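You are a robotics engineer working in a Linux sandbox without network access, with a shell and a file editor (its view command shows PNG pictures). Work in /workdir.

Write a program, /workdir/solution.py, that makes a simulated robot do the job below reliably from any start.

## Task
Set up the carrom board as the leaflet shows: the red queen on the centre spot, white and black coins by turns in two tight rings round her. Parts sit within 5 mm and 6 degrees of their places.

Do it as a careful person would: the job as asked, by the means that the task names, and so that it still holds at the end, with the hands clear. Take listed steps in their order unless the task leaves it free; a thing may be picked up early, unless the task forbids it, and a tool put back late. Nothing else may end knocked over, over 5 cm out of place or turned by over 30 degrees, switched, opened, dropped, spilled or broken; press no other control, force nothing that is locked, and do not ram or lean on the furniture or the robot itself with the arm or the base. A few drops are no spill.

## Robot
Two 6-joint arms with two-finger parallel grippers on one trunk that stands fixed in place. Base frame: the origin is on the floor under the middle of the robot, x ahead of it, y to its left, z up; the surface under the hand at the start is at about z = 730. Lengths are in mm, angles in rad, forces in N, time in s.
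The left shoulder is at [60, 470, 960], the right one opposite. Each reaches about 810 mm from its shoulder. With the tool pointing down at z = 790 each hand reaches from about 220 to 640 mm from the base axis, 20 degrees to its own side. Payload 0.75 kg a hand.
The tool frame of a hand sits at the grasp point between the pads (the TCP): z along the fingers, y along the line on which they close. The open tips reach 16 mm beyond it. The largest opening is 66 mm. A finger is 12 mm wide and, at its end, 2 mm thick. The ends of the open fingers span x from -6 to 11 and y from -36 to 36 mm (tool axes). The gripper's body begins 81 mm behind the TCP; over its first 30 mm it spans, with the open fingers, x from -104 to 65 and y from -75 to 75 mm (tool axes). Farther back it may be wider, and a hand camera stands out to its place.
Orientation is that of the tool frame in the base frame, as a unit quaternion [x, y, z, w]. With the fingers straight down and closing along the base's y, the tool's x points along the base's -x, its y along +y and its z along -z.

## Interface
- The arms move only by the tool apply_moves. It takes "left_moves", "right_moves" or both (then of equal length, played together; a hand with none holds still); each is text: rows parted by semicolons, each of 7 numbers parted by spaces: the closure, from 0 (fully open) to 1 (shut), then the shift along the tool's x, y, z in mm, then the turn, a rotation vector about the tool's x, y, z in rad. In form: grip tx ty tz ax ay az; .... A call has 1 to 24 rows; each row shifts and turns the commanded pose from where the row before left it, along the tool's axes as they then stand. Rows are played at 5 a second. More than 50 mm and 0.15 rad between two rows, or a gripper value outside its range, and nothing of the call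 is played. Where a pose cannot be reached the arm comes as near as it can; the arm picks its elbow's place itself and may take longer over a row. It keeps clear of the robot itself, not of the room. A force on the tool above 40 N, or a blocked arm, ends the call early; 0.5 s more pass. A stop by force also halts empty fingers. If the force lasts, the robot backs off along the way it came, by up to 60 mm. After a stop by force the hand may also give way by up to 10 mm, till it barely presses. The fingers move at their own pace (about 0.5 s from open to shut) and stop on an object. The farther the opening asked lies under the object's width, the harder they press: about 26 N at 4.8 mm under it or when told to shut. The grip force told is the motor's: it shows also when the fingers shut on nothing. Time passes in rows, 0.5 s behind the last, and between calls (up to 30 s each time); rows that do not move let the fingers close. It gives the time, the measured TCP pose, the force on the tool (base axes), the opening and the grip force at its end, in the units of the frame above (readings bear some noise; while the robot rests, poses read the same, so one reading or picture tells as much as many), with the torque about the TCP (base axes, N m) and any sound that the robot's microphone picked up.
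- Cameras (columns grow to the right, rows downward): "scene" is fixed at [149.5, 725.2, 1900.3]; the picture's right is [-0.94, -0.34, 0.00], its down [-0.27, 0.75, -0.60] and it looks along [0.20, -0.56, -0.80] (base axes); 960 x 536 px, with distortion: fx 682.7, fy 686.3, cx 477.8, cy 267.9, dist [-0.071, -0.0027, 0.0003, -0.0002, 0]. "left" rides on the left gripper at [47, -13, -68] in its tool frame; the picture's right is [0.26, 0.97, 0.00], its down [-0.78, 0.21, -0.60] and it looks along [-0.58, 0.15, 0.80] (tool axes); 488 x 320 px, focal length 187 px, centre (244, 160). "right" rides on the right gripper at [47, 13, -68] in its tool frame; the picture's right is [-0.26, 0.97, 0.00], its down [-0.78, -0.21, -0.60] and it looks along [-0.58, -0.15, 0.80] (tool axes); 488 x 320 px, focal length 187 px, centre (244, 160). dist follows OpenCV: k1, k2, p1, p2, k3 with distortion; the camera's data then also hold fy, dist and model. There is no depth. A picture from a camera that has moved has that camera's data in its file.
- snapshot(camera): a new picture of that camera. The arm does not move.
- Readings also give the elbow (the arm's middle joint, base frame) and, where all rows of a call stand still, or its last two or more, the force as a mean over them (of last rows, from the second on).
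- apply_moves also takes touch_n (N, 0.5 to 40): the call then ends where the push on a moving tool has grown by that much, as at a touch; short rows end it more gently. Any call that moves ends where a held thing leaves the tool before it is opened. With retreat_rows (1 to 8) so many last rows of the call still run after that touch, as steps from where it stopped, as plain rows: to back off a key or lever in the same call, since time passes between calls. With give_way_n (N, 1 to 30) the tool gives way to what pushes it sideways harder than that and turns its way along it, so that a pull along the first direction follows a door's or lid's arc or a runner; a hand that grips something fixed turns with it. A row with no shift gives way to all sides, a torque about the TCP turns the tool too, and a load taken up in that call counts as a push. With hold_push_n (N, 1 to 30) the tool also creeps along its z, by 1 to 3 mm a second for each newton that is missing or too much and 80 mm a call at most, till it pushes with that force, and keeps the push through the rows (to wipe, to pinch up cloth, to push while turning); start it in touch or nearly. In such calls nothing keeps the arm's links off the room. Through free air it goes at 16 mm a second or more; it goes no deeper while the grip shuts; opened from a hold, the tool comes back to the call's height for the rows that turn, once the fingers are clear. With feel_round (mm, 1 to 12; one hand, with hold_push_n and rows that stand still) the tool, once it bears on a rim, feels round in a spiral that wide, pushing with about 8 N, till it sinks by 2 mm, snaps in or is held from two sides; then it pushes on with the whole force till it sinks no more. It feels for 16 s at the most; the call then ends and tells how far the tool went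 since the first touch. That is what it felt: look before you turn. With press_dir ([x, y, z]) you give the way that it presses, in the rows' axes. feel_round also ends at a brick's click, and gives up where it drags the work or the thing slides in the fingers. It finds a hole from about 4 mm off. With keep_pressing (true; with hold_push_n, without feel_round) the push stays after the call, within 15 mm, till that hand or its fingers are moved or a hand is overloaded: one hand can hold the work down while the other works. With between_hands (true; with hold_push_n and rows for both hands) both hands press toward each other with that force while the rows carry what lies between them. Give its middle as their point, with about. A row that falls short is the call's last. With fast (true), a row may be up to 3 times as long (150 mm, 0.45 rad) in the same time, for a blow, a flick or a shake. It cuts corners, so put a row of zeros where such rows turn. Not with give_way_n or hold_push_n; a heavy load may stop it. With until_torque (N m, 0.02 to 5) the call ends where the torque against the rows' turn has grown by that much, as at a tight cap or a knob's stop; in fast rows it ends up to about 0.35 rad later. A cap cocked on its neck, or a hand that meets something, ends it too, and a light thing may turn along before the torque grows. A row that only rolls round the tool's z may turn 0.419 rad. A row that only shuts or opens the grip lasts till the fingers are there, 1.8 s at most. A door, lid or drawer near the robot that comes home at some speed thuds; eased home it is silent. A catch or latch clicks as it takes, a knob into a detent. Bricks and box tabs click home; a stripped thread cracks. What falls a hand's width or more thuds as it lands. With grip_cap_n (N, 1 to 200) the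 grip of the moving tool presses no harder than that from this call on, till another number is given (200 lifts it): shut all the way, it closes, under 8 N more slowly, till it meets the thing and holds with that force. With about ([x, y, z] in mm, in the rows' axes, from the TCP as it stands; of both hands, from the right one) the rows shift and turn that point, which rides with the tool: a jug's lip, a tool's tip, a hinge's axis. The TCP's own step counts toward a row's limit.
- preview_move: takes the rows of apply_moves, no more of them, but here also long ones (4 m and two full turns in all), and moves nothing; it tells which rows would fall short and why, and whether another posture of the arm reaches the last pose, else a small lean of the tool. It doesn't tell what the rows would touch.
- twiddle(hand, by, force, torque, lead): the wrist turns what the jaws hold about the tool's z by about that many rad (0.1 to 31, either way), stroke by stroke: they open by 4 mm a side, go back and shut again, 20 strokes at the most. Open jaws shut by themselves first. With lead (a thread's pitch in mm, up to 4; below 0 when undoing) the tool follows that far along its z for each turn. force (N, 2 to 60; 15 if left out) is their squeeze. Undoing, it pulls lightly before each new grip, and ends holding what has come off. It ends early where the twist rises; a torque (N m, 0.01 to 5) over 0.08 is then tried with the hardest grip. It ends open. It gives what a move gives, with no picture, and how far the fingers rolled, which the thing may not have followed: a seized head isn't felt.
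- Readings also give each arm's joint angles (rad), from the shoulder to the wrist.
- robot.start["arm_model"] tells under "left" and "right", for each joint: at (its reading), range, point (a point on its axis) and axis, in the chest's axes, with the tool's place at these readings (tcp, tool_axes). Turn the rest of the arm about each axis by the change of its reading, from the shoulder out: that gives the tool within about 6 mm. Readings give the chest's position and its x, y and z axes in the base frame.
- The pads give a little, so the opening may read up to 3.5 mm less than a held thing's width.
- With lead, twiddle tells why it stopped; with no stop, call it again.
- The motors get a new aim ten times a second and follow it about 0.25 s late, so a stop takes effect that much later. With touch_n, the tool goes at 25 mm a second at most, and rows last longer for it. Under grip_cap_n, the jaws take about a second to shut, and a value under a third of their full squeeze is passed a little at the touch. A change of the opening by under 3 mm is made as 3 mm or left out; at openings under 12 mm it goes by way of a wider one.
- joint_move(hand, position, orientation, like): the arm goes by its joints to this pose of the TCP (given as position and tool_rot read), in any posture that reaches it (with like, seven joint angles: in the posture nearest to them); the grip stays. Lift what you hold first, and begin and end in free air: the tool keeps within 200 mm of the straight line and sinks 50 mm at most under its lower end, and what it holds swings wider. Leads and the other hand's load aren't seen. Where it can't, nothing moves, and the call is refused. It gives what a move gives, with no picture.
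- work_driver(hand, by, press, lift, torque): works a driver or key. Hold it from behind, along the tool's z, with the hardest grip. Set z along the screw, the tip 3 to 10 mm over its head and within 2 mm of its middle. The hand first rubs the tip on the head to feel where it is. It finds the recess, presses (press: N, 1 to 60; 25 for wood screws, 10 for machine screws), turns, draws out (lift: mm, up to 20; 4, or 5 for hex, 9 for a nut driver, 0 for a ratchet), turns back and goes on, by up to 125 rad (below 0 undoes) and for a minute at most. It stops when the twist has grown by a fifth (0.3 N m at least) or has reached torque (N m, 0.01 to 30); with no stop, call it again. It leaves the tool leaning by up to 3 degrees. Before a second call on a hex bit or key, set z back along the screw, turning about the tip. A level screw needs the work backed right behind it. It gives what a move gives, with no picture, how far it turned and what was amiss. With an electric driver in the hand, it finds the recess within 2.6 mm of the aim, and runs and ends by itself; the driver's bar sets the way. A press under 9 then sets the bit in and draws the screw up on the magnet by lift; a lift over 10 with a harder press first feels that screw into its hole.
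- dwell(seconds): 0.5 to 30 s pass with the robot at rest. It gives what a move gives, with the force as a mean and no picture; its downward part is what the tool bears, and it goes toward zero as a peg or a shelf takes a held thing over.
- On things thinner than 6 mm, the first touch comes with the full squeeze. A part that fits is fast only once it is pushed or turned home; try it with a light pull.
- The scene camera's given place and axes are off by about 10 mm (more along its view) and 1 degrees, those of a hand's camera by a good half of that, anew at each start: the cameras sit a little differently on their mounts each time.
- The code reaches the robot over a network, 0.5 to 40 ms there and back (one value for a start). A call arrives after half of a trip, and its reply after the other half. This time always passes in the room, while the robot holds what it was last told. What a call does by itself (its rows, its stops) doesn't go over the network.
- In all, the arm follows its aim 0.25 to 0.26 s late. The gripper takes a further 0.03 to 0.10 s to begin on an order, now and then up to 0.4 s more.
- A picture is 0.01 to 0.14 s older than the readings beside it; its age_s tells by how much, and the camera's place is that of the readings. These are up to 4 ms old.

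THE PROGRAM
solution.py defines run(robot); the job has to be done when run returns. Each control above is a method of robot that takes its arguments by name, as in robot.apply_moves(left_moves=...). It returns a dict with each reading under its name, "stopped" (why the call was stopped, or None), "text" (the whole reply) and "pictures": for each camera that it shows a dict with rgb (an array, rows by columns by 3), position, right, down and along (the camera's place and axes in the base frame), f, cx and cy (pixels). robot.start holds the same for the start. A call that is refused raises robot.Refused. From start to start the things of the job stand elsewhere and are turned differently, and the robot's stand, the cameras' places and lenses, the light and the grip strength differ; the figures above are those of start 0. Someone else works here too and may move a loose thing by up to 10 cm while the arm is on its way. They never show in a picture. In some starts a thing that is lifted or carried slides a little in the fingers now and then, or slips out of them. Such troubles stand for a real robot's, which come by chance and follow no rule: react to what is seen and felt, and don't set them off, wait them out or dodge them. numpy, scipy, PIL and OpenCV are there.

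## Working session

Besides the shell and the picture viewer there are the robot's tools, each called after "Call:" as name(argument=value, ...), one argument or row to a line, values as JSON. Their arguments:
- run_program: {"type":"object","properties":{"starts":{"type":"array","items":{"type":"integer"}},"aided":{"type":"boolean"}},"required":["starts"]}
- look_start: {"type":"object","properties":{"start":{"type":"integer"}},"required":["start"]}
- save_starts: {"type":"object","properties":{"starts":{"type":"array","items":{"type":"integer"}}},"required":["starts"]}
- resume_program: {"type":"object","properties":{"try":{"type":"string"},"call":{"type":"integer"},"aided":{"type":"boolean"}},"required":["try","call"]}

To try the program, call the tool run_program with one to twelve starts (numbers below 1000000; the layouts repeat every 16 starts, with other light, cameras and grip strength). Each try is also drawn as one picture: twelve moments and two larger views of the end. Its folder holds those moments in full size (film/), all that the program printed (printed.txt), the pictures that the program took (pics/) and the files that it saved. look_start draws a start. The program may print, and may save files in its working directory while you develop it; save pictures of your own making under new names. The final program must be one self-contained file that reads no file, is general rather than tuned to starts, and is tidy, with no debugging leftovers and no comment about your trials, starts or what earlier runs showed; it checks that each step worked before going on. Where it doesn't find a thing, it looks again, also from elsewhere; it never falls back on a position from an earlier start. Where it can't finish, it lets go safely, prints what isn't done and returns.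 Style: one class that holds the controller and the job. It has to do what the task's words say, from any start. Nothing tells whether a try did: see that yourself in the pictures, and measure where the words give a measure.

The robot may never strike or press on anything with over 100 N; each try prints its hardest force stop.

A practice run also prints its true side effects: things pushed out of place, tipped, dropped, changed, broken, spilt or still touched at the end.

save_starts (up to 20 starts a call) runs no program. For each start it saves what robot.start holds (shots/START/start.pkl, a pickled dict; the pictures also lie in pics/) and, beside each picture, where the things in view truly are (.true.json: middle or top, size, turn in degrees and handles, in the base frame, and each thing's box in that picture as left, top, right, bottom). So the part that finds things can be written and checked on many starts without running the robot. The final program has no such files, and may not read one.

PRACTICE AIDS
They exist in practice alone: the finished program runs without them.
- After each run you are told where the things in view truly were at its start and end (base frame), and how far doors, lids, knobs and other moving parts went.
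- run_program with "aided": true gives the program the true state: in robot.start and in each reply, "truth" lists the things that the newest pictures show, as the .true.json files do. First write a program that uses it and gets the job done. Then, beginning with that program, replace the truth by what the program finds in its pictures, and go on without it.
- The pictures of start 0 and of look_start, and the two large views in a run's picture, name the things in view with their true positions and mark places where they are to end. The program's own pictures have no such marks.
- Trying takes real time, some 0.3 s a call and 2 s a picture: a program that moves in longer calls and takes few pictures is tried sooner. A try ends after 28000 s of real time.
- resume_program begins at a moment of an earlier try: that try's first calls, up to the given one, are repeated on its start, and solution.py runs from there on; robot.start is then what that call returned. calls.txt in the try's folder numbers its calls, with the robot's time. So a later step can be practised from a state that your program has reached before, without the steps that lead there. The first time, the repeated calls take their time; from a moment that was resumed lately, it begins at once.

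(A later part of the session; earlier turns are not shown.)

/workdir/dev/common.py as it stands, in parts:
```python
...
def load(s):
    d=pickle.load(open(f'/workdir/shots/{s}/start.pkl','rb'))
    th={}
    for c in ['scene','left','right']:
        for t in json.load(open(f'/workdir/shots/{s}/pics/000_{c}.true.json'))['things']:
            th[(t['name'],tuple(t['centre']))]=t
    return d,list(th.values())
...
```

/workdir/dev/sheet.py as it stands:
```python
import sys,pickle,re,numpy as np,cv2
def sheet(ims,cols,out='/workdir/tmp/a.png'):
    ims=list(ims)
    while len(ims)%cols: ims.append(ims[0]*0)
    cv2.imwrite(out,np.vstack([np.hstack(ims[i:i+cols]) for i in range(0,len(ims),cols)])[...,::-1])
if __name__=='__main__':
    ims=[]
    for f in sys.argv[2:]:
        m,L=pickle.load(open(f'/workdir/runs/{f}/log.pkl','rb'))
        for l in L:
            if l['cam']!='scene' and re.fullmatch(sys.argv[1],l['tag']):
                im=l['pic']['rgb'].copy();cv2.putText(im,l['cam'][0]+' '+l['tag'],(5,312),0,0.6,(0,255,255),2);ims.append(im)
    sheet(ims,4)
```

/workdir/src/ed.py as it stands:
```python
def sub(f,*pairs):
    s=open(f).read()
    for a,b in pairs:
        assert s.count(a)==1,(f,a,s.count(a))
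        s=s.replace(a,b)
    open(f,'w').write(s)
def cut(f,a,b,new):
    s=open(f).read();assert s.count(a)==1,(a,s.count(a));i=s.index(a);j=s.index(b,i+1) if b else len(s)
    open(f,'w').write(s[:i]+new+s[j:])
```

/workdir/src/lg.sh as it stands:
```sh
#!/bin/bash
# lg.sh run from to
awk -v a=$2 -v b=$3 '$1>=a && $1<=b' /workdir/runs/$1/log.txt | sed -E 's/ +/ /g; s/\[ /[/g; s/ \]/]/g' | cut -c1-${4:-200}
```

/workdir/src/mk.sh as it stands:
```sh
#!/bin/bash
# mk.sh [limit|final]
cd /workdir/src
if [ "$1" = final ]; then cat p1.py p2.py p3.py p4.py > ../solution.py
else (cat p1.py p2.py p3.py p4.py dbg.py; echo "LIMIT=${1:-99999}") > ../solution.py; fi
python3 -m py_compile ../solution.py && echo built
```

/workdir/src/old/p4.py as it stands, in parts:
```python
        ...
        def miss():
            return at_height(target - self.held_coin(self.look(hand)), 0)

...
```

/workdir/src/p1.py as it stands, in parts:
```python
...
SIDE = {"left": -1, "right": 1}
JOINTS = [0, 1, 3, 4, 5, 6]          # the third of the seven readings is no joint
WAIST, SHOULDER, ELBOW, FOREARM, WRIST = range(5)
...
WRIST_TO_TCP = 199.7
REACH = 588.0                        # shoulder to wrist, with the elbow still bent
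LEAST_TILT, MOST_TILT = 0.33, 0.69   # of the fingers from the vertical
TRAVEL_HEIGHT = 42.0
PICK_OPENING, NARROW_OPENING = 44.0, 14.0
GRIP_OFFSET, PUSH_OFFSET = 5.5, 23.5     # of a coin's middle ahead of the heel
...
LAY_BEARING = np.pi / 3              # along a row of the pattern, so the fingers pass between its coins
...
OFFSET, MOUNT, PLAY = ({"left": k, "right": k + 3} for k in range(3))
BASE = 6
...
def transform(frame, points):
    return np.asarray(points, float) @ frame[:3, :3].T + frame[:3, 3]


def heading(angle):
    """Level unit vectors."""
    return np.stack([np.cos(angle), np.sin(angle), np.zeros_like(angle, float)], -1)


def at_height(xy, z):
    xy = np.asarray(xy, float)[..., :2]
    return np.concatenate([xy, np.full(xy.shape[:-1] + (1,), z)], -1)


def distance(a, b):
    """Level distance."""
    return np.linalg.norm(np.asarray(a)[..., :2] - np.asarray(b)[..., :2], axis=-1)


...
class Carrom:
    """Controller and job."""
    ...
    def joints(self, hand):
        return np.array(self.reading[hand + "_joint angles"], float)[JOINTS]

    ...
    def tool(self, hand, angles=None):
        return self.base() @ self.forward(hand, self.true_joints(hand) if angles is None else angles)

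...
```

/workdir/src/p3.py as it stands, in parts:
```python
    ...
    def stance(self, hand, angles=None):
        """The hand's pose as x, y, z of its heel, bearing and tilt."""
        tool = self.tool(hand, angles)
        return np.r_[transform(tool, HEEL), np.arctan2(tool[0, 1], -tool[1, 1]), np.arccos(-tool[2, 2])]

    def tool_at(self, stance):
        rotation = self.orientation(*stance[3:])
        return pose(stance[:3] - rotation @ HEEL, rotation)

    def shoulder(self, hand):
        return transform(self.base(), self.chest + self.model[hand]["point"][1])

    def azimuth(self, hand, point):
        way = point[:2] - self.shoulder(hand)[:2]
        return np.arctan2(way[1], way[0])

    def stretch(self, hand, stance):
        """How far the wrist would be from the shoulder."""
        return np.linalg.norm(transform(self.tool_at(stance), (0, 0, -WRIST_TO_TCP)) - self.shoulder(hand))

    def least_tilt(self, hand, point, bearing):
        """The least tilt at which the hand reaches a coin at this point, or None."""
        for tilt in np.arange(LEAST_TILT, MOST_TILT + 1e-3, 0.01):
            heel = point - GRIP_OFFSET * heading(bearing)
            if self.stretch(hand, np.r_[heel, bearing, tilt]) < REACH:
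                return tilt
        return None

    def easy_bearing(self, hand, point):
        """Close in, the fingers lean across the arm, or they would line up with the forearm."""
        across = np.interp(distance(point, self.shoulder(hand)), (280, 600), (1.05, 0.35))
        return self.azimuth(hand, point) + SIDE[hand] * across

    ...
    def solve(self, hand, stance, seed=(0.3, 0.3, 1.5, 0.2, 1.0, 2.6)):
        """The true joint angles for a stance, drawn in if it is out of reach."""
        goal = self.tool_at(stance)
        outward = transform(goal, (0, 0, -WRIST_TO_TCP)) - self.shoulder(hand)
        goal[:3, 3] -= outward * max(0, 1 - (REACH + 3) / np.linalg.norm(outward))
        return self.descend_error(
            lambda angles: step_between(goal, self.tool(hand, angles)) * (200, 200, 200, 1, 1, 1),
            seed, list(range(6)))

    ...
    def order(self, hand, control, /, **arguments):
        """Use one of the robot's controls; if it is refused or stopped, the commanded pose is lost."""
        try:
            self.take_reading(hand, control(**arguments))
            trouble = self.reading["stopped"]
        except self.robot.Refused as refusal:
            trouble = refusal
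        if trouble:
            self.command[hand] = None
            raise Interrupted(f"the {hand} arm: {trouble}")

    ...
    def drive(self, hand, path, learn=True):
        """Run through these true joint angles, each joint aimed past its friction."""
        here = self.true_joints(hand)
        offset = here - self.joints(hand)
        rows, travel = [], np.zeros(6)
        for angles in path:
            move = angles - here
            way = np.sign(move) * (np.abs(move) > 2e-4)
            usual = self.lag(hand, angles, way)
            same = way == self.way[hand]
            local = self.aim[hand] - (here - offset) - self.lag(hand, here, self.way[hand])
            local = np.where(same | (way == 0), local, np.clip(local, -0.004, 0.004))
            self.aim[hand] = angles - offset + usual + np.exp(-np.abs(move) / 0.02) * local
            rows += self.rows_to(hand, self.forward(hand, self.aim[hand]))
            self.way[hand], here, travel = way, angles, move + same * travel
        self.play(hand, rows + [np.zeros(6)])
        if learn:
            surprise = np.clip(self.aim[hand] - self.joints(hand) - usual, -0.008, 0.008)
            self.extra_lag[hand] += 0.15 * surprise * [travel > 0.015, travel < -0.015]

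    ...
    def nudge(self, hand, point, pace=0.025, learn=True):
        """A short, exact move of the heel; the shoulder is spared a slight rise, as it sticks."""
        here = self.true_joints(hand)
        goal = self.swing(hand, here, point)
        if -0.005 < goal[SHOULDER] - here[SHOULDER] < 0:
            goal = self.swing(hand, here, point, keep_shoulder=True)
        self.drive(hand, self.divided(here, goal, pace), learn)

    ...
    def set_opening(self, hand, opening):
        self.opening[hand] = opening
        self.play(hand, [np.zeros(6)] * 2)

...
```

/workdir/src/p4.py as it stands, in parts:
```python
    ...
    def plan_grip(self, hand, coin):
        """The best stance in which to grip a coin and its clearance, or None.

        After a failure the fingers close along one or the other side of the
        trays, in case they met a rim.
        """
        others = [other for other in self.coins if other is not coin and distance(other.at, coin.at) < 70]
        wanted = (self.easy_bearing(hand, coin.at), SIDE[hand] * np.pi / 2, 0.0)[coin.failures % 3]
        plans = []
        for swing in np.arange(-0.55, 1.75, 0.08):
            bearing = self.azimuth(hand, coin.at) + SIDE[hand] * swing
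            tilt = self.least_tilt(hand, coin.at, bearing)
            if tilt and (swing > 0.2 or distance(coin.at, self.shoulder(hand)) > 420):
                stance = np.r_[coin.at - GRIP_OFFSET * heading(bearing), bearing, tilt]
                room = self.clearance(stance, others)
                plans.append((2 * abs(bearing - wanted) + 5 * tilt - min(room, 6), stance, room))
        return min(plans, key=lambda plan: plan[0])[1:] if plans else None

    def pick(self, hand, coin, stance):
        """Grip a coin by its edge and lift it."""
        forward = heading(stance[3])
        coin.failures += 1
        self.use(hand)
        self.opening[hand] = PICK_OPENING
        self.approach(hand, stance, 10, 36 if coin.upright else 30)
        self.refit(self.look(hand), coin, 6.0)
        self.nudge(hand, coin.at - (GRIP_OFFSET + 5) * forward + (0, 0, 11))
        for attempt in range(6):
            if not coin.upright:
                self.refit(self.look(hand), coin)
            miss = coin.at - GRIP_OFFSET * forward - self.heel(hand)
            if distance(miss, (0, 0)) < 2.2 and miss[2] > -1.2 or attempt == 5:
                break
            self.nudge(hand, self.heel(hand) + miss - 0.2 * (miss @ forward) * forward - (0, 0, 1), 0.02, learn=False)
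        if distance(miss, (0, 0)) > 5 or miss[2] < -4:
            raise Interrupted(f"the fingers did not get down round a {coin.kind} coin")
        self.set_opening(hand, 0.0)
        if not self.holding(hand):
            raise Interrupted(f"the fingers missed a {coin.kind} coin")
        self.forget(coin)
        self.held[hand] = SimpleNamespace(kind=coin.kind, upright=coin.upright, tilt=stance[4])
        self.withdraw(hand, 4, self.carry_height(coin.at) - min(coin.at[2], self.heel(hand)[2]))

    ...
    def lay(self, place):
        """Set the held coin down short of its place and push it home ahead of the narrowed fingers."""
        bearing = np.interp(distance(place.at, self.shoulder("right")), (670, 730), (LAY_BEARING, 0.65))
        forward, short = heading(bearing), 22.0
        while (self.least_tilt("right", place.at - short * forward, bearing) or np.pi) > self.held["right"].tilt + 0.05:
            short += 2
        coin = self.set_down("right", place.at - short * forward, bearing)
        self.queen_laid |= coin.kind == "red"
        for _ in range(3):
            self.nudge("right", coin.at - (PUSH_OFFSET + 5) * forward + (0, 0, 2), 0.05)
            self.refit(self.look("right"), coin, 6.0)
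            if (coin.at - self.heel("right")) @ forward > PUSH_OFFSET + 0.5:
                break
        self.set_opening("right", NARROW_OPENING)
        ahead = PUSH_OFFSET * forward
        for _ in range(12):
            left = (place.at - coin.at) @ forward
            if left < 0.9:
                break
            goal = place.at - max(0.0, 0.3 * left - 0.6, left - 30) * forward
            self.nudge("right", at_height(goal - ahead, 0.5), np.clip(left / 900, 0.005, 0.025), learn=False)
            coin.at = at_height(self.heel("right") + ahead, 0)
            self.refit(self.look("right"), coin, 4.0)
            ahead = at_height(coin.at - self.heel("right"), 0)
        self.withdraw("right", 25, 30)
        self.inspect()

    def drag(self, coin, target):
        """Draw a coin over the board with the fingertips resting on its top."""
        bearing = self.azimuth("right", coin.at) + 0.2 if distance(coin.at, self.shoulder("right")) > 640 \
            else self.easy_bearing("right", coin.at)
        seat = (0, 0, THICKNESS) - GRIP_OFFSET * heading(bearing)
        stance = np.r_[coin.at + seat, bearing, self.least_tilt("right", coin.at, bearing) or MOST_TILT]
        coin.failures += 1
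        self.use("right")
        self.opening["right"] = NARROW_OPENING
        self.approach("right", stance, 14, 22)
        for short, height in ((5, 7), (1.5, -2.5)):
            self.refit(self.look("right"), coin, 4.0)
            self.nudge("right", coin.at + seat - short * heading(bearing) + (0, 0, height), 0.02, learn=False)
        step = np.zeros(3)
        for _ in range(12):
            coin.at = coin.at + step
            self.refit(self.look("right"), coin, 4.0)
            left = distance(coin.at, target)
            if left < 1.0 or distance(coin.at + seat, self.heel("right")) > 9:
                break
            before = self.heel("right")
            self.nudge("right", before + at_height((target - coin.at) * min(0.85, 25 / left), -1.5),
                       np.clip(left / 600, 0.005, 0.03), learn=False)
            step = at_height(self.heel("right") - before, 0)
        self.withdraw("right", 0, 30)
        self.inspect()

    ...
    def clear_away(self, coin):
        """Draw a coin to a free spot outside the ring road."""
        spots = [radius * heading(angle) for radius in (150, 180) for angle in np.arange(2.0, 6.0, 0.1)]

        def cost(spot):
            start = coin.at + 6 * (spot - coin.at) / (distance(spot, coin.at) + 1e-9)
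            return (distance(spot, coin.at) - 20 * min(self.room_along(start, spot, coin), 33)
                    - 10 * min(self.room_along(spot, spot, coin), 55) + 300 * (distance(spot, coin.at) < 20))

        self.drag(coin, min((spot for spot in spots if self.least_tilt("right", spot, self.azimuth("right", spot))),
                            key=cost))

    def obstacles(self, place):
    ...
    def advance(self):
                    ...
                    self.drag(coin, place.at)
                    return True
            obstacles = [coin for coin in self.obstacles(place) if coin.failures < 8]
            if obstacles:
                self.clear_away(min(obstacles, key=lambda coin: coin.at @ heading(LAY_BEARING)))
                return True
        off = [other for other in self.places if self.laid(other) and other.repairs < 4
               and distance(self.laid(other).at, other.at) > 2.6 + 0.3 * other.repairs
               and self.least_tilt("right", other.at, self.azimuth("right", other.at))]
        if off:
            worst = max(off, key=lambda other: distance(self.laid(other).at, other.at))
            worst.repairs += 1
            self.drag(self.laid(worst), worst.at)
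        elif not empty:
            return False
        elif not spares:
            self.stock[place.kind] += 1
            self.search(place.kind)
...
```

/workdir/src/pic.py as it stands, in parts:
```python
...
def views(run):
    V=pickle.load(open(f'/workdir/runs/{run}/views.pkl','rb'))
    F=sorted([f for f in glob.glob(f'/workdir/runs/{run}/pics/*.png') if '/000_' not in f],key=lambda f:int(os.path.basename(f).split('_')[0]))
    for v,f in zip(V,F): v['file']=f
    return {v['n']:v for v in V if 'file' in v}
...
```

```bash
cd /workdir/src; cat > t3.py <<'E'
import pickle
exec(open('p1.py').read()+open('p2.py').read()+open('p3.py').read()+open('p4.py').read())
np.set_printoptions(precision=2,suppress=True,linewidth=180)
class R: pass
r=R();r.start=pickle.load(open('../shots/9/start.pkl','rb'));c=Carrom(r)
c.state[BASE,3:]=-638,97,-744
for e in (0.035,0.2,0.3,0.4,0.5,0.6,0.7):
    q=np.array([0.3,0.5,e,0,1,2.6]);T=c.tool('right',q);print(e,np.linalg.norm(transform(T,(0,0,-WRIST_TO_TCP))-c.shoulder('right')))
for p in c.places[:8]:
    az=c.azimuth('right',p.at);print(p.kind,p.at,'az',np.degrees(az),'dist',distance(p.at,c.shoulder('right')))
    for sw in (0.05,0.1,0.15,0.2,0.3,np.pi/3-az):
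        b=az+sw
        for t in np.arange(0.33,0.8,0.01):
            st=np.r_[p.at-24.5*heading(b),b,t]
            if c.stretch('right',st)<REACH: break
        print('   swing %.2f bearing %.0f tilt %.2f'%(sw,np.degrees(b),t),c.solve('right',st),'stretch@.69 %.1f'%c.stretch('right',np.r_[st[:4],.69]))
E
python3 t3.py; python3 - <<'E'
import pickle,numpy as np
for run in ('014_start3','014_start9'):
    V=pickle.load(open(f'/workdir/runs/{run}/views.pkl','rb'))
    print(np.round(V[30]['state'],3))
E
```

```text
0.035 603.924084796692
0.2 605.8866126561354
0.3 605.0700448238256
0.4 602.7412661872622
0.5 598.9060990646573
0.6 593.5741320412595
0.7 586.7586960809177
white [30.8  53.35  0.  ] az 35.01457723688955 dist 743.2179185328641
   swing 0.05 bearing 38 tilt 0.69 [0.6  1.21 0.69 0.08 0.56 3.03] stretch@.69 587.5
   swing 0.10 bearing 41 tilt 0.70 [0.58 1.2  0.7  0.16 0.55 2.91] stretch@.69 588.3
   swing 0.15 bearing 44 tilt 0.70 [0.57 1.21 0.68 0.23 0.57 2.8 ] stretch@.69 589.5
   swing 0.20 bearing 46 tilt 0.72 [0.56 1.21 0.7  0.32 0.55 2.67] stretch@.69 591.2
   swing 0.30 bearing 52 tilt 0.75 [0.53 1.22 0.69 0.49 0.57 2.43] stretch@.69 596.1
   swing 0.44 bearing 60 tilt 0.79 [0.49 1.25 0.64 0.67 0.65 2.16] stretch@.69 605.7
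black [46.2  26.67  0.  ] az 32.642005138618664 dist 741.1610669848773
   swing 0.05 bearing 36 tilt 0.68 [0.56 1.2  0.7  0.07 0.57 3.03] stretch@.69 585.5
   swing 0.10 bearing 38 tilt 0.68 [0.54 1.21 0.69 0.15 0.58 2.92] stretch@.69 586.2
   swing 0.15 bearing 41 tilt 0.69 [0.53 1.21 0.69 0.22 0.57 2.8 ] stretch@.69 587.5
   swing 0.20 bearing 44 tilt 0.70 [0.52 1.21 0.69 0.3  0.58 2.69] stretch@.69 589.2
   swing 0.30 bearing 50 tilt 0.74 [0.49 1.21 0.7  0.48 0.58 2.44] stretch@.69 594.1
   swing 0.48 bearing 60 tilt 0.79 [0.43 1.25 0.64 0.7  0.68 2.1 ] stretch@.69 607.2
black [ 0.   53.35  0.  ] az 36.42456323704425 dist 718.2099932668183
   swing 0.05 bearing 39 tilt 0.55 [0.62 1.17 0.7  0.05 0.72 3.05] stretch@.69 562.6
   swing 0.10 bearing 42 tilt 0.55 [0.61 1.18 0.69 0.1  0.73 2.96] stretch@.69 563.4
   swing 0.15 bearing 45 tilt 0.56 [0.6  1.17 0.7  0.15 0.72 2.87] stretch@.69 564.6
   swing 0.20 bearing 48 tilt 0.56 [0.59 1.18 0.69 0.19 0.74 2.79] stretch@.69 566.4
   swing 0.30 bearing 54 tilt 0.59 [0.57 1.18 0.7  0.31 0.73 2.6 ] stretch@.69 571.3
   swing 0.41 bearing 60 tilt 0.63 [0.54 1.19 0.69 0.44 0.74 2.38] stretch@.69 578.9
black [15.4  26.67  0.  ] az 33.97262389483657 dist 715.4186237540658
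   swing 0.05 bearing 37 tilt 0.53 [0.58 1.17 0.69 0.05 0.75 3.06] stretch@.69 559.8
   swing 0.10 bearing 40 tilt 0.54 [0.57 1.17 0.71 0.09 0.73 2.97] stretch@.69 560.6
   swing 0.15 bearing 43 tilt 0.54 [0.56 1.17 0.69 0.14 0.74 2.88] stretch@.69 561.8
   swing 0.20 bearing 45 tilt 0.55 [0.55 1.17 0.7  0.19 0.74 2.79] stretch@.69 563.6
   swing 0.30 bearing 51 tilt 0.57 [0.52 1.18 0.69 0.29 0.75 2.61] stretch@.69 568.5
   swing 0.45 bearing 60 tilt 0.63 [0.48 1.2  0.68 0.47 0.77 2.31] stretch@.69 579.7
white [61.6  0.   0. ] az 30.260336465044695 dist 740.3808884621483
   swing 0.05 bearing 33 tilt 0.67 [0.52 1.21 0.68 0.07 0.58 3.03] stretch@.69 584.7
   swing 0.10 bearing 36 tilt 0.68 [0.5  1.2  0.7  0.15 0.57 2.92] stretch@.69 585.5
   swing 0.15 bearing 39 tilt 0.69 [0.49 1.2  0.7  0.23 0.57 2.8 ] stretch@.69 586.7
   swing 0.20 bearing 42 tilt 0.70 [0.47 1.21 0.7  0.3  0.57 2.69] stretch@.69 588.4
   swing 0.30 bearing 47 tilt 0.73 [0.44 1.22 0.69 0.46 0.59 2.46] stretch@.69 593.3
   swing 0.52 bearing 60 tilt 0.79 [0.38 1.25 0.64 0.73 0.72 2.04] stretch@.69 610.2
white [-30.8   53.35   0.  ] az 37.935289100220594 dist 693.6682163890192
   swing 0.05 bearing 41 tilt 0.42 [0.65 1.15 0.7  0.03 0.87 3.07] stretch@.69 538.1
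   swing 0.10 bearing 44 tilt 0.42 [0.64 1.16 0.69 0.06 0.88 2.99] stretch@.69 538.9
   swing 0.15 bearing 47 tilt 0.43 [0.63 1.15 0.71 0.1  0.86 2.92] stretch@.69 540.2
   swing 0.20 bearing 49 tilt 0.43 [0.63 1.16 0.69 0.13 0.88 2.84] stretch@.69 541.9
   swing 0.30 bearing 55 tilt 0.45 [0.6  1.16 0.7  0.2  0.87 2.69] stretch@.69 546.9
   swing 0.39 bearing 60 tilt 0.47 [0.59 1.16 0.7  0.27 0.87 2.55] stretch@.69 552.6
white [30.8  0.   0. ] az 31.506032477896728 dist 713.9462864949995
   swing 0.05 bearing 34 tilt 0.52 [0.54 1.18 0.69 0.04 0.76 3.06] stretch@.69 558.4
   swing 0.10 bearing 37 tilt 0.53 [0.53 1.17 0.7  0.09 0.75 2.97] stretch@.69 559.1
   swing 0.15 bearing 40 tilt 0.53 [0.52 1.17 0.69 0.13 0.76 2.89] stretch@.69 560.4
   swing 0.20 bearing 43 tilt 0.54 [0.51 1.17 0.69 0.18 0.75 2.8 ] stretch@.69 562.1
   swing 0.30 bearing 49 tilt 0.56 [0.48 1.18 0.69 0.28 0.76 2.62] stretch@.69 567.0
   swing 0.50 bearing 60 tilt 0.65 [0.43 1.2  0.69 0.53 0.77 2.23] stretch@.69 582.0
white [-15.4   26.67   0.  ] az 35.40173521950138 dist 690.0906949192705
   swing 0.05 bearing 38 tilt 0.40 [0.61 1.15 0.69 0.03 0.9  3.07] stretch@.69 534.6
   swing 0.10 bearing 41 tilt 0.40 [0.6  1.16 0.69 0.06 0.9  3.  ] stretch@.69 535.3
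   swing 0.15 bearing 44 tilt 0.41 [0.59 1.15 0.7  0.09 0.89 2.92] stretch@.69 536.6
   swing 0.20 bearing 47 tilt 0.41 [0.58 1.16 0.69 0.12 0.9  2.85] stretch@.69 538.4
   swing 0.30 bearing 53 tilt 0.43 [0.56 1.15 0.7  0.19 0.89 2.7 ] stretch@.69 543.3
   swing 0.43 bearing 60 tilt 0.46 [0.54 1.16 0.69 0.28 0.9  2.5 ] stretch@.69 552.5
[[ 1.80000e-02  1.10000e-02 -1.90000e-02 -2.60000e-02 -1.00000e-02
  -2.30000e-02]
 [ 4.00000e-03 -6.00000e-03 -4.00000e-03  1.33500e+00 -3.93300e+00
  -4.78000e-01]
 [ 0.00000e+00 -0.00000e+00 -0.00000e+00  0.00000e+00 -1.00000e-03
  -0.00000e+00]
 [ 0.00000e+00  0.00000e+00 -1.00000e-03 -1.40000e-02  5.00000e-03
   6.70000e-02]
 [-5.00000e-03  1.00000e-03  0.00000e+00 -1.96300e+00 -2.24900e+00
   4.90800e+00]
 [ 0.00000e+00  0.00000e+00  0.00000e+00  0.00000e+00  0.00000e+00
   0.00000e+00]
 [-0.00000e+00 -0.00000e+00  1.00000e-03 -5.37016e+02  1.00838e+02
  -7.43558e+02]]
[[ 1.00000e-02  1.10000e-02 -2.50000e-02 -1.30000e-02  1.10000e-02
   4.60000e-02]
 [-9.00000e-03 -1.50000e-02 -2.00000e-03  3.69000e+00 -4.31200e+00
   3.65800e+00]
 [ 0.00000e+00  0.00000e+00  0.00000e+00  0.00000e+00  0.00000e+00
   0.00000e+00]
 [ 2.40000e-02  2.00000e-03 -8.00000e-03 -6.60000e-02  1.80000e-02
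  -8.00000e-02]
 [ 1.50000e-02 -1.30000e-02 -0.00000e+00 -4.46800e+00 -4.27400e+00
   1.34000e-01]
 [ 0.00000e+00  0.00000e+00  0.00000e+00  1.00000e-03  0.00000e+00
  -0.00000e+00]
 [-0.00000e+00  0.00000e+00 -1.00000e-03 -6.35507e+02  1.01257e+02
  -7.45579e+02]]
```

```bash
cd /workdir/src; python3 - <<'E'
from ed import *
sub('p1.py',
('''REACH = 588.0                        # shoulder to wrist, with the elbow still bent
LEAST_TILT, MOST_TILT = 0.33, 0.69   # of the fingers from the vertical
''','''REACH = 587.0                        # shoulder to wrist, with the shoulder near its stop
LEAST_TILT, MOST_TILT = 0.33, 0.72   # of the fingers from the vertical
LEAST_SWING = 0.15                   # of their lean from the arm's direction, for the last joint's stop
'''))
sub('p3.py',
('''    def least_tilt(self, hand, point, bearing):
        """The least tilt at which the hand reaches a coin at this point, or None."""
        for tilt in np.arange(LEAST_TILT, MOST_TILT + 1e-3, 0.01):
            heel = point - GRIP_OFFSET * heading(bearing)
            if self.stretch(hand, np.r_[heel, bearing, tilt]) < REACH:
''','''    def reach(self, hand):
        return REACH + 200 * min(0.0, self.state[OFFSET[hand], SHOULDER])

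    def straight_bearing(self, hand, point):
        """The bearing with which the hand reaches farthest."""
        return self.azimuth(hand, point) + SIDE[hand] * LEAST_SWING

    def least_tilt(self, hand, point, bearing):
        """The least tilt at which the hand reaches a coin at this point, or None."""
        for tilt in np.arange(LEAST_TILT, MOST_TILT + 1e-3, 0.01):
            heel = point - GRIP_OFFSET * heading(bearing)
            if self.stretch(hand, np.r_[heel, bearing, tilt]) < self.reach(hand):
'''),
('''        """The true joint angles for a stance, drawn in if it is out of reach."""
        goal = self.tool_at(stance)
''','''        """The true joint angles for a stance, turned or drawn in if it is out of reach."""
        bearing = SIDE[hand] * max(SIDE[hand] * stance[3], SIDE[hand] * self.straight_bearing(hand, stance))
        goal = self.tool_at(np.r_[stance[:3], bearing, stance[4]])
'''),
('(REACH + 3) / np','(self.reach(hand) + 3) / np'),
('''            trouble = self.reading["stopped"]
''','''            trouble = self.reading["stopped"] or "out of reach" in self.reading["text"] and "a move fell short"
'''),
('''        offset = here - self.joints(hand)
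''','''        offset = here - self.joints(hand)
        lowest, highest = np.transpose(self.model[hand]["range"])[:, JOINTS] + [[0.004], [-0.004]]
'''),
('''            self.aim[hand] = angles - offset + usual + np.exp(-np.abs(move) / 0.02) * local
''','''            self.aim[hand] = np.clip(angles - offset + usual + np.exp(-np.abs(move) / 0.02) * local, lowest, highest)
'''))
sub('p4.py',
('np.arange(-0.55, 1.75, 0.08)','np.arange(LEAST_SWING, 1.75, 0.08)'),
('''            if tilt and (swing > 0.2 or distance(coin.at, self.shoulder(hand)) > 420):
''','''            if tilt:
'''),
('''        for attempt in range(6):
''','''        for attempt in range(5):
'''),
('''            if distance(miss, (0, 0)) < 2.2 and miss[2] > -1.2 or attempt == 5:
''','''            if abs(miss @ forward) < 2.3 and distance(miss, (0, 0)) < 3.2 and miss[2] > -1.8 or attempt == 4:
'''),
('''        bearing = np.interp(distance(place.at, self.shoulder("right")), (670, 730), (LAY_BEARING, 0.65))
''','''        bearing = np.interp(distance(place.at, self.shoulder("right")), (690, 735),
                            (LAY_BEARING, self.straight_bearing("right", place.at)))
'''),
('''        self.set_opening("right", NARROW_OPENING)
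''','''        self.opening["right"] = NARROW_OPENING
        self.nudge("right", at_height(self.heel("right"), min(self.heel("right")[2], 0.0)), learn=False)
'''),
('''forward + (0, 0, 2), 0.05)''','''forward + (0, 0, 1.5), 0.05)'''),
('''at_height(goal - ahead, 0.5)''','''at_height(goal - ahead, 0)'''),
('''        bearing = self.azimuth("right", coin.at) + 0.2 if distance(coin.at, self.shoulder("right")) > 640 \\
            else self.easy_bearing("right", coin.at)
''','''        far = distance(coin.at, self.shoulder("right")) > 640
        bearing = (self.straight_bearing if far else self.easy_bearing)("right", coin.at)
'''),
('''        self.drag(coin, min((spot for spot in spots if self.least_tilt("right", spot, self.azimuth("right", spot))),
                            key=cost))
''','''        self.drag(coin, min(filter(self.can_drag, spots), key=cost))
'''),
('''
               and self.least_tilt("right", other.at, self.azimuth("right", other.at))]''',''' and self.can_drag(other.at)]'''),
('''    def drag(self, coin, target):
''','''    def can_drag(self, point):
        return self.least_tilt("right", point, self.straight_bearing("right", point)) is not None

    def drag(self, coin, target):
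'''))
E
./mk.sh 1100
```

```text
built
```

Call:
run_program(
  starts=[9,6,2,8],
  aided=true,
)

```text
start 9: the program ran to its end; ended at 976 s after 788 calls; force stops 0; side effects: none; picture: runs/016_start9/film.png
truly, at the start (base frame, mm): carrom board middle [638.0, -97.0, 744.0], turned -90.0 degrees; red queen middle [665.0, 313.0, 740.0], turned -12.0 degrees; white carrom coin middle [455.0, 295.0, 740.0], turned -12.0 degrees; white carrom coin middle [505.0, 288.0, 740.0], turned -12.0 degrees; white carrom coin middle [556.0, 275.0, 740.0], turned -12.0 degrees; white carrom coin middle [603.0, 267.0, 740.0], turned -12.0 degrees; white carrom coin middle [654.0, 253.0, 740.0], turned -12.0 degrees; white carrom coin middle [469.0, 355.0, 740.0], turned -12.0 degrees; white carrom coin middle [519.0, 343.0, 740.0], turned -12.0 degrees; white carrom coin middle [566.0, 332.0, 740.0], turned -12.0 degrees; white carrom coin middle [617.0, 324.0, 740.0], turned -12.0 degrees; black carrom coin middle [452.0, -516.0, 740.0], turned 8.0 degrees; black carrom coin middle [506.0, -506.0, 740.0], turned 8.0 degrees; black carrom coin middle [555.0, -498.0, 740.0], turned 8.0 degrees; black carrom coin middle [602.0, -489.0, 740.0], turned 8.0 degrees; black carrom coin middle [652.0, -484.0, 740.0], turned 8.0 degrees
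truly, at the end (base frame, mm): carrom board middle [642.0, -94.0, 744.0], turned -90.0 degrees; red queen middle [642.0, -96.0, 748.0], turned -51.0 degrees; white carrom coin middle [675.0, -149.0, 748.0], turned -22.0 degrees; white carrom coin middle [627.0, -121.0, 748.0], turned -34.0 degrees; white carrom coin middle [675.0, -95.0, 748.0], turned -49.0 degrees; white carrom coin middle [611.0, -148.0, 748.0], turned -37.0 degrees; white carrom coin middle [704.0, -94.0, 748.0], turned -64.0 degrees; white carrom coin middle [674.0, -41.0, 748.0], turned -59.0 degrees; black carrom coin middle [596.0, -120.0, 748.0], turned 31.0 degrees; black carrom coin middle [611.0, -94.0, 748.0], turned 35.0 degrees; black carrom coin middle [689.0, -121.0, 748.0], turned 24.0 degrees; black carrom coin middle [688.0, -68.0, 748.0], turned 23.0 degrees; black carrom coin middle [641.0, -148.0, 748.0], turned 22.0 degrees; black carrom coin middle [658.0, -121.0, 748.0], turned 22.0 degrees; black carrom coin middle [658.0, -68.0, 748.0], turned 26.0 degrees; white coin tray middle [555.0, 302.0, 737.0], turned -13.0 degrees
a black coin is no longer where it was seen
a black coin is no longer where it was seen
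a black coin is no longer where it was seen
the fingers missed a white coin
a white coin is no longer where it was seen
calls 788 real 567 err w0.7 b1.6 b0.8 b1.0 w1.2 w0.4 w1.8 w0.6 r1.9 b0.7 b1.5 b0.4 b0.7 w0.6 w0.1 w1.5 b0.9 b1.2 w1.1 | search49 search54 recover102 recover129 recover201 recover214 recover740

start 6: the program ran to its end; ended at 1282 s after 1111 calls; force stops 0; side effects: none; picture: runs/016_start6/film.png
truly, at the start (base frame, mm): carrom board middle [590.0, -82.0, 744.0], turned -90.0 degrees; red queen middle [609.0, 306.0, 740.0], turned 0.0 degrees; white carrom coin middle [408.0, 244.0, 740.0], turned 0.0 degrees; white carrom coin middle [458.0, 248.0, 740.0], turned 0.0 degrees; white carrom coin middle [511.0, 246.0, 740.0], turned 0.0 degrees; white carrom coin middle [558.0, 249.0, 740.0], turned 0.0 degrees; white carrom coin middle [612.0, 246.0, 740.0], turned 0.0 degrees; white carrom coin middle [409.0, 305.0, 740.0], turned 0.0 degrees; white carrom coin middle [461.0, 305.0, 740.0], turned 0.0 degrees; white carrom coin middle [509.0, 304.0, 740.0], turned 0.0 degrees; white carrom coin middle [561.0, 307.0, 740.0], turned 0.0 degrees; black carrom coin middle [399.0, -514.0, 740.0], turned 8.0 degrees; black carrom coin middle [453.0, -504.0, 740.0], turned 8.0 degrees; black carrom coin middle [502.0, -496.0, 740.0], turned 8.0 degrees; black carrom coin middle [549.0, -487.0, 740.0], turned 8.0 degrees; black carrom coin middle [598.0, -482.0, 740.0], turned 8.0 degrees
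truly, at the end (base frame, mm): carrom board middle [592.0, -80.0, 744.0], turned -90.0 degrees; red queen middle [590.0, -81.0, 748.0], turned -41.0 degrees; white carrom coin middle [406.0, 242.0, 740.0], turned -1.0 degrees; white carrom coin middle [577.0, -53.0, 748.0], turned 2.0 degrees; white carrom coin middle [654.0, -82.0, 748.0], turned -30.0 degrees; white carrom coin middle [685.0, -200.0, 748.0], turned -43.0 degrees; white carrom coin middle [623.0, -28.0, 748.0], turned -50.0 degrees; white carrom coin middle [563.0, -129.0, 748.0], turned -6.0 degrees; white carrom coin middle [623.0, -80.0, 748.0], turned -20.0 degrees; white carrom coin middle [561.0, -28.0, 748.0], turned -24.0 degrees; white carrom coin middle [559.0, 304.0, 740.0], turned -1.0 degrees; black carrom coin middle [606.0, -107.0, 748.0], turned 22.0 degrees; black carrom coin middle [546.0, -54.0, 748.0], turned 31.0 degrees; black carrom coin middle [502.0, -496.0, 740.0], turned 8.0 degrees; black carrom coin middle [593.0, -26.0, 748.0], turned 36.0 degrees; black carrom coin middle [640.0, -54.0, 748.0], turned 32.0 degrees
een
a white coin is no longer where it was seen
a white coin is no longer where it was seen
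a white coin is no longer where it was seen
a white coin is no longer where it was seen
a white coin is no longer where it was seen
a white coin is no longer where it was seen
a white coin is no longer where it was seen
a white coin is no longer where it was seen
a white coin is no longer where it was seen
a white coin is no longer where it was seen
a white coin is no longer where it was seen
a white coin is no longer where it was seen
a white coin is no longer where it was seen
a white coin is no longer where it was seen
a white coin is no longer where it was seen
a white coin is no longer where it was seen
a white coin is no longer where it was seen
a white coin is no longer where it was seen
a white coin is no longer where it was seen
a white coin is no longer where it was seen
a white coin is no longer where it was seen
a white coin is no longer where it was seen
a white coin is no longer where it was seen
a white coin is no longer where it was seen
a white coin is no longer where it was seen
a white coin is no longer where it was seen
a white coin is no longer where it was seen
a white coin is no longer where it was seen
a white coin is no longer where it was seen
a white coin is no longer where it was seen
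a white coin is no longer where it was seen
a white coin is no longer where it was seen
calls 1111 real 737 err w1.4 b1.5 b1.8 b0.3 w1.8 w0.3 w1.0 w1.0 r1.1 b1.2 b0.6 b1.2 b1.0 - - - - - w5.5 | search49 search52 recover88 drag93 recover101 drag106 drag125 recover127 recover247 drag252 recover260 drag265 recover267 drag272 recover280 drag285 recover293 drag298 recover300 drag305 recover307 drag312 recover314 drag319 drag332 drag343 drag354 drag505 recover507 recover544 drag549 recover555 drag560 drag577 recover579 drag584 recover586 drag591 recover593 drag598 recover600 drag605 recover607 drag651 recover653 drag658 recover660 drag665 recover667 drag672 recover674 recover811 drag816 recover824 drag829 recover837 drag842 recover850 drag855 recover863 drag868 recover874 drag879 recover887 drag892 recover900 drag905 recover911 drag916 recover924 drag929 recover935 drag940 recover948 drag953 recover959 drag964 recover970 drag975 recover981 drag986 recover992 drag997 recover1003 drag1008 recover1014 drag1019 recover1025 drag1030 recover1036 drag1041 recover1047 drag1052 recover1060 drag1065 recover1071 drag1076 recover1084 drag1089 recover1095 drag1100 recover1106

start 2: the program ran to its end; ended at 857 s after 686 calls; force stops 0; side effects: none; picture: runs/016_start2/film.png
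truly, at the start (base frame, mm): carrom board middle [538.0, -147.0, 744.0], turned -90.0 degrees; red queen middle [546.0, 232.0, 740.0], turned -2.0 degrees; white carrom coin middle [344.0, 175.0, 740.0], turned -2.0 degrees; white carrom coin middle [394.0, 178.0, 740.0], turned -2.0 degrees; white carrom coin middle [447.0, 175.0, 740.0], turned -2.0 degrees; white carrom coin middle [494.0, 175.0, 740.0], turned -2.0 degrees; white carrom coin middle [547.0, 171.0, 740.0], turned -2.0 degrees; white carrom coin middle [346.0, 237.0, 740.0], turned -2.0 degrees; white carrom coin middle [398.0, 235.0, 740.0], turned -2.0 degrees; white carrom coin middle [446.0, 232.0, 740.0], turned -2.0 degrees; white carrom coin middle [498.0, 233.0, 740.0], turned -2.0 degrees; black carrom coin middle [328.0, -538.0, 740.0], turned 1.0 degrees; black carrom coin middle [383.0, -535.0, 740.0], turned 1.0 degrees; black carrom coin middle [433.0, -534.0, 740.0], turned 1.0 degrees; black carrom coin middle [481.0, -531.0, 740.0], turned 1.0 degrees; black carrom coin middle [530.0, -532.0, 740.0], turned 1.0 degrees
truly, at the end (base frame, mm): carrom board middle [540.0, -144.0, 744.0], turned -90.0 degrees; red queen middle [540.0, -145.0, 748.0], turned -38.0 degrees; white carrom coin middle [511.0, -197.0, 748.0], turned -7.0 degrees; white carrom coin middle [479.0, -144.0, 748.0], turned -15.0 degrees; white carrom coin middle [571.0, -145.0, 748.0], turned -22.0 degrees; white carrom coin middle [571.0, -91.0, 748.0], turned -41.0 degrees; white carrom coin middle [572.0, -197.0, 748.0], turned -11.0 degrees; white carrom coin middle [525.0, -171.0, 748.0], turned -20.0 degrees; white carrom coin middle [524.0, -118.0, 748.0], turned -42.0 degrees; white carrom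 coin middle [603.0, -144.0, 748.0], turned -39.0 degrees; black carrom coin middle [495.0, -172.0, 748.0], turned 5.0 degrees; black carrom coin middle [509.0, -145.0, 748.0], turned 20.0 degrees; black carrom coin middle [586.0, -170.0, 748.0], turned 25.0 degrees; black carrom coin middle [539.0, -90.0, 748.0], turned 31.0 degrees; black carrom coin middle [586.0, -118.0, 748.0], turned 32.0 degrees; black carrom coin middle [541.0, -197.0, 748.0], turned 5.0 degrees
a red coin is no longer where it was seen
calls 686 real 475 err w0.8 b0.7 b0.8 b0.6 w2.1 w1.3 w0.5 w1.0 r0.3 b0.7 b0.9 b0.5 b0.6 w0.0 w0.2 w0.6 b1.3 b1.7 w1.0 | search49 search52 drag365 recover367

start 8: the program ran to its end; ended at 1223 s after 1103 calls; force stops 0; side effects: none; picture: runs/016_start8/film.png
truly, at the start (base frame, mm): carrom board middle [588.0, -147.0, 744.0], turned -90.0 degrees; red queen middle [594.0, 254.0, 740.0], turned -6.0 degrees; white carrom coin middle [388.0, 211.0, 740.0], turned -6.0 degrees; white carrom coin middle [438.0, 210.0, 740.0], turned -6.0 degrees; white carrom coin middle [491.0, 203.0, 740.0], turned -6.0 degrees; white carrom coin middle [538.0, 201.0, 740.0], turned -6.0 degrees; white carrom coin middle [591.0, 193.0, 740.0], turned -6.0 degrees; white carrom coin middle [395.0, 272.0, 740.0], turned -6.0 degrees; white carrom coin middle [446.0, 266.0, 740.0], turned -6.0 degrees; white carrom coin middle [494.0, 261.0, 740.0], turned -6.0 degrees; white carrom coin middle [545.0, 258.0, 740.0], turned -6.0 degrees; black carrom coin middle [374.0, -541.0, 740.0], turned 2.0 degrees; black carrom coin middle [428.0, -537.0, 740.0], turned 2.0 degrees; black carrom coin middle [478.0, -535.0, 740.0], turned 2.0 degrees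; black carrom coin middle [526.0, -530.0, 740.0], turned 2.0 degrees; black carrom coin middle [575.0, -531.0, 740.0], turned 2.0 degrees
truly, at the end (base frame, mm): carrom board middle [588.0, -146.0, 744.0], turned -90.0 degrees; red queen middle [588.0, -148.0, 748.0], turned -42.0 degrees; white carrom coin middle [387.0, 210.0, 740.0], turned -6.0 degrees; white carrom coin middle [553.0, -210.0, 748.0], turned -18.0 degrees; white carrom coin middle [620.0, -145.0, 748.0], turned -39.0 degrees; white carrom coin middle [650.0, -145.0, 748.0], turned -29.0 degrees; white carrom coin middle [591.0, 191.0, 740.0], turned -6.0 degrees; white carrom coin middle [394.0, 271.0, 740.0], turned -6.0 degrees; white carrom coin middle [574.0, -119.0, 748.0], turned -22.0 degrees; white carrom coin middle [558.0, -93.0, 748.0], turned -30.0 degrees; white carrom coin middle [619.0, -92.0, 748.0], turned -37.0 degrees; black carrom coin middle [374.0, -541.0, 740.0], turned 2.0 degrees; black carrom coin middle [558.0, -144.0, 748.0], turned 24.0 degrees; black carrom coin middle [635.0, -173.0, 748.0], turned 31.0 degrees; black carrom coin middle [588.0, -91.0, 748.0], turned 38.0 degrees; black carrom coin middle [635.0, -119.0, 748.0], turned 38.0 degrees
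ite coin is no longer where it was seen
a white coin is no longer where it was seen
a white coin is no longer where it was seen
a white coin is no longer where it was seen
a white coin is no longer where it was seen
a white coin is no longer where it was seen
a white coin is no longer where it was seen
a white coin is no longer where it was seen
a white coin is no longer where it was seen
a white coin is no longer where it was seen
a white coin is no longer where it was seen
a white coin is no longer where it was seen
a white coin is no longer where it was seen
a white coin is no longer where it was seen
a white coin is no longer where it was seen
a white coin is no longer where it was seen
a white coin is no longer where it was seen
a white coin is no longer where it was seen
a white coin is no longer where it was seen
a white coin is no longer where it was seen
a white coin is no longer where it was seen
a white coin is no longer where it was seen
a white coin is no longer where it was seen
a white coin is no longer where it was seen
a white coin is no longer where it was seen
a white coin is no longer where it was seen
a white coin is no longer where it was seen
a white coin is no longer where it was seen
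a white coin is no longer where it was seen
a white coin is no longer where it was seen
a white coin is no longer where it was seen
a white coin is no longer where it was seen
a white coin is no longer where it was seen
a white coin is no longer where it was seen
a white coin is no longer where it was seen
calls 1103 real 716 err w1.4 b1.1 b1.2 b0.5 w2.1 w1.1 w2.1 w1.8 r1.2 b0.1 b0.8 b2.3 b0.5 - - - - - w11.0 | search49 search52 recover83 drag88 recover96 drag101 recover109 drag114 recover122 drag127 drag156 recover281 drag286 recover294 drag299 recover307 drag312 recover320 drag325 recover333 drag338 drag355 recover425 drag430 recover698 drag703 recover711 drag716 recover724 drag729 recover737 drag742 recover750 drag755 recover763 drag768 recover776 drag781 recover789 drag794 recover800 drag805 recover813 drag818 recover826 drag831 recover837 drag842 recover848 drag853 recover861 drag866 recover872 drag877 recover885 drag890 recover898 drag903 recover911 drag916 recover924 drag929 recover937 drag942 recover950 drag955 recover963 drag968 recover974 drag979 recover987 drag992 recover1000 drag1005 recover1011 drag1016 recover1022 drag1027 recover1035 drag1040 recover1048 drag1053 recover1061 drag1066 recover1074 drag1079 recover1087 drag1092 recover1098
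```

```bash
cd /workdir/src; ./lg.sh 016_start6 80 130 230 | grep -v "drive" | head -60; echo; ./lg.sh 016_start8 76 112 230 | grep -v "drive" | head -40
```

```text
81 look 1 heel [-6.3 0.7 9.5] [54.2 19.4] corr [1.1 0.5 1.5]
83 opening r 44.0 43.2 0.0
85 look 1 heel [-15.8 -11.4 1.3] [54.4 15.7] corr [0.6 0.8 0.9]
85 coin [2.2 12.9 -0.1] rel [30.2 -0.4 -1.4] sup 0.52
88 look 1 heel [5.6 16.9 -0.1] [54.2 24.5] corr [-0.8 -0.4 -0.4]
88 RECOVER
91 look 1 heel [-7.6 -5.1 111.3] [56.6 19.3] corr [0.1 -0.3 0.4]
91 seen w19.0,37.4,-0(1.0)
93 look 1 heel [-14.4 -20.4 89.5] [55.6 18.9] corr [-0.5 0.1 -0.3]
93 seen w19.2,37.3,-0(1.0)
93 STATE - - - - - - - - - - - - - - - - - - - | loose bbbbbbbbbrwwwwwwwww
93 DRAG white [19.2 37.3 -0.1] [30.8 53.3 0.]
95 look 1 heel [6.4 20.9 28.9] [46.8 25.4] corr [-0. -0.7 -0.4]
95 coin [19.1 36.8 -0.1] rel [20.3 1.6 -29.] sup 0.58
97 look 1 heel [12.5 31. 16.] [46.8 28.3] corr [0.3 -1. -0.4]
97 coin [18.8 37.1 -0.] rel [8.7 -0.4 -16.] sup 0.43
99 look 1 heel [16.1 33. 7.4] [46.6 29.4] corr [0.1 -0.3 0.5]
99 coin [18.9 37. -0.] rel [4.8 0.7 -7.4] sup 0.32
101 look 1 heel [26.3 46.5 6.7] [46.3 34.4] corr [0.1 -0.1 0.4]
101 RECOVER
104 look 1 heel [13.3 25.7 112.1] [57.4 30.1] corr [-0.8 1.1 0.5]
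104 seen w24.9,45.5,-0(1.0)
106 look 1 heel [-13.9 -21.7 88.9] [55.6 18.8] corr [0. -0.7 -0.2]
106 seen w25.2,45.5,-0(1.0)
106 STATE w9.6 - - - - - - - - - - - - - - - - - - | loose bbbbbbbbbrwwwwwwww
106 DRAG white [25.2 45.5 -0.1] [30.8 53.3 0.]
108 look 1 heel [11.9 29.7 27.4] [47.1 28.3] corr [0.2 -0.6 -0.1]
108 coin [24.8 45.1 -0.1] rel [20.1 1. -27.5] sup 0.65
110 look 1 heel [18.5 38.8 16.] [46.9 31.4] corr [0.3 -0.5 -0.1]
110 coin [24.8 45.1 -0.] rel [8.9 -0.3 -16.1] sup 0.47
112 look 1 heel [20.5 40.2 6.7] [46.7 32.] corr [-0.2 0.4 0.4]
112 coin [25.9 45.6 -0.] rel [7.6 -0.3 -6.8] sup 0.45
114 look 1 heel [25.1 47.4 6.5] [46.8 34.5] corr [-0.5 0.2 -0.2]
114 coin [29.9 52.1 -0.] rel [6.7 -0.3 -6.5] sup 0.35
116 look 1 heel [26.7 49. 6.] [46.5 35.4] corr [0.3 -0. 0.8]
116 coin [31.8 54.8 -0.] rel [7.7 0.3 -6.] sup 0.28
118 look 1 heel [26.4 48.6 6.3] [46.5 35.2] corr [-0.2 -0.3 -0.4]
118 coin [31.6 54.8 0.] rel [8.1 0.5 -6.3] sup 0.00
120 look 1 heel [26.3 48.4 6.1] [46.6 35.2] corr [0.2 -0. 0.4]
120 coin [31.3 55. 0.] rel [8.3 0.8 -6.1] sup 0.27
122 look 1 heel [26. 48.2 6.2] [46.6 35.1] corr [-0.1 -0. -0.1]
122 coin [31. 53.2 -0.] rel [7. -0.1 -6.2] sup 0.00
125 look 1 heel [-16.1 -22.1 85.7] [55.7 18.3] corr [-0. 0.4 0.4]
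125 seen w31.1,52.3,-0(0.6) w15.2,-24.6,-0(0.5)
125 STATE w1.1 - - - - - - - - - - - - - - - - - - | loose bbbbbbbbbrwwwwwwwww
125 DRAG white [15.2 -24.6 -0.] [83.2 -124.8 0.]
127 look 1 heel [0.2 -38.1 27.9] [42.6 15.1] corr [0.6 -0.3 -0.]
127 RECOVER
130 look 1 heel [-14.4 -56.6 109.2] [52.8 19.] corr [-0.3 0.5 -0.2]
130 seen w30.9,52.3,0(0.4)

76 opening r 0.0 28.6 32.9
77 LAY [30.8 53.3 0.]
79 look 1 heel [14.5 22.8 9.8] [60. 19.8] corr [1.1 0.4 1.3]
81 opening r 44.0 43.5 0.1
83 look 1 heel [7.9 10.1 1.6] [59.9 17.3] corr [-0.2 0.5 -0.1]
83 RECOVER
86 look 1 heel [-6.4 -11.1 110.] [50.4 18.9] corr [-0.1 0.3 -0.]
86 seen w19.8,34.8,-0(1.0)
88 look 1 heel [-16.7 -18.5 91.] [50.4 18.9] corr [-0.5 0.3 0.1]
88 seen w19.9,34.6,-0(1.0)
88 STATE - - - - - - - - - - - - - - - - - - - | loose bbbbbbbbbrwwwwwwwww
88 DRAG white [19.9 34.6 -0.1] [30.8 53.3 0.]
90 look 1 heel [7.1 20.4 28.7] [41. 15.4] corr [0.7 -0.6 -0.4]
90 coin [19.5 34.6 -0.1] rel [18.6 2.6 -28.8] sup 0.62
92 look 1 heel [10.7 26.4 13.8] [41.1 16.9] corr [0.5 -0.6 -0.2]
92 coin [19.5 34.6 -0.] rel [12. 0.4 -13.8] sup 0.47
94 look 1 heel [13.2 29. 7.5] [41.1 17.9] corr [0.5 0.6 0.9]
94 coin [19.7 34.7 -0.] rel [8.6 -0. -7.5] sup 0.47
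96 look 1 heel [22.3 42.7 7.5] [41.5 21.9] corr [0.4 -0.8 -0.4]
96 RECOVER
99 look 1 heel [7.6 23.5 109.7] [52.1 19.2] corr [-0.5 0.7 0.6]
99 seen 
101 look 1 heel [-15.6 -19.7 89.9] [50.6 18.9] corr [-0.2 -0.1 -0.2]
101 seen w22.9,39.1,-0(1.0)
101 STATE - - - - - - - - - - - - - - - - - - - | loose bbbbbbbbbrwwwwwwwww
101 DRAG white [22.9 39.1 -0.1] [30.8 53.3 0.]
103 look 1 heel [9.8 25.6 28.5] [41.3 16.4] corr [1.2 -0.7 0.4]
103 coin [22.6 38.8 -0.1] rel [18.4 1.4 -28.6] sup 0.70
105 look 1 heel [11.7 30. 11.] [41.3 17.5] corr [-0.1 0. -0.5]
105 coin [22.6 38.7 -0.1] rel [13.9 -0.7 -11.1] sup 0.45
107 look 1 heel [16.4 33.7 7.4] [41.3 18.9] corr [0. -0.4 -0.6]
107 coin [23.7 39.8 -0.] rel [9.5 -0.2 -7.4] sup 0.45
109 look 1 heel [22. 42.9 7.3] [41.7 21.7] corr [-0.6 0.2 -0.3]
109 RECOVER
112 look 1 heel [6. 24.8 109.6] [52.1 18.9] corr [-0.5 1. 0.7]
112 seen 
```

```bash
cd /workdir/src; python3 pic.py 016_start6 zo 85 88 97 99 101 118 && cp ../tmp/a.png ../tmp/b.png; python3 pic.py 016_start8 zo 83 92 94 96 99 101
```

```text
(no output)
```

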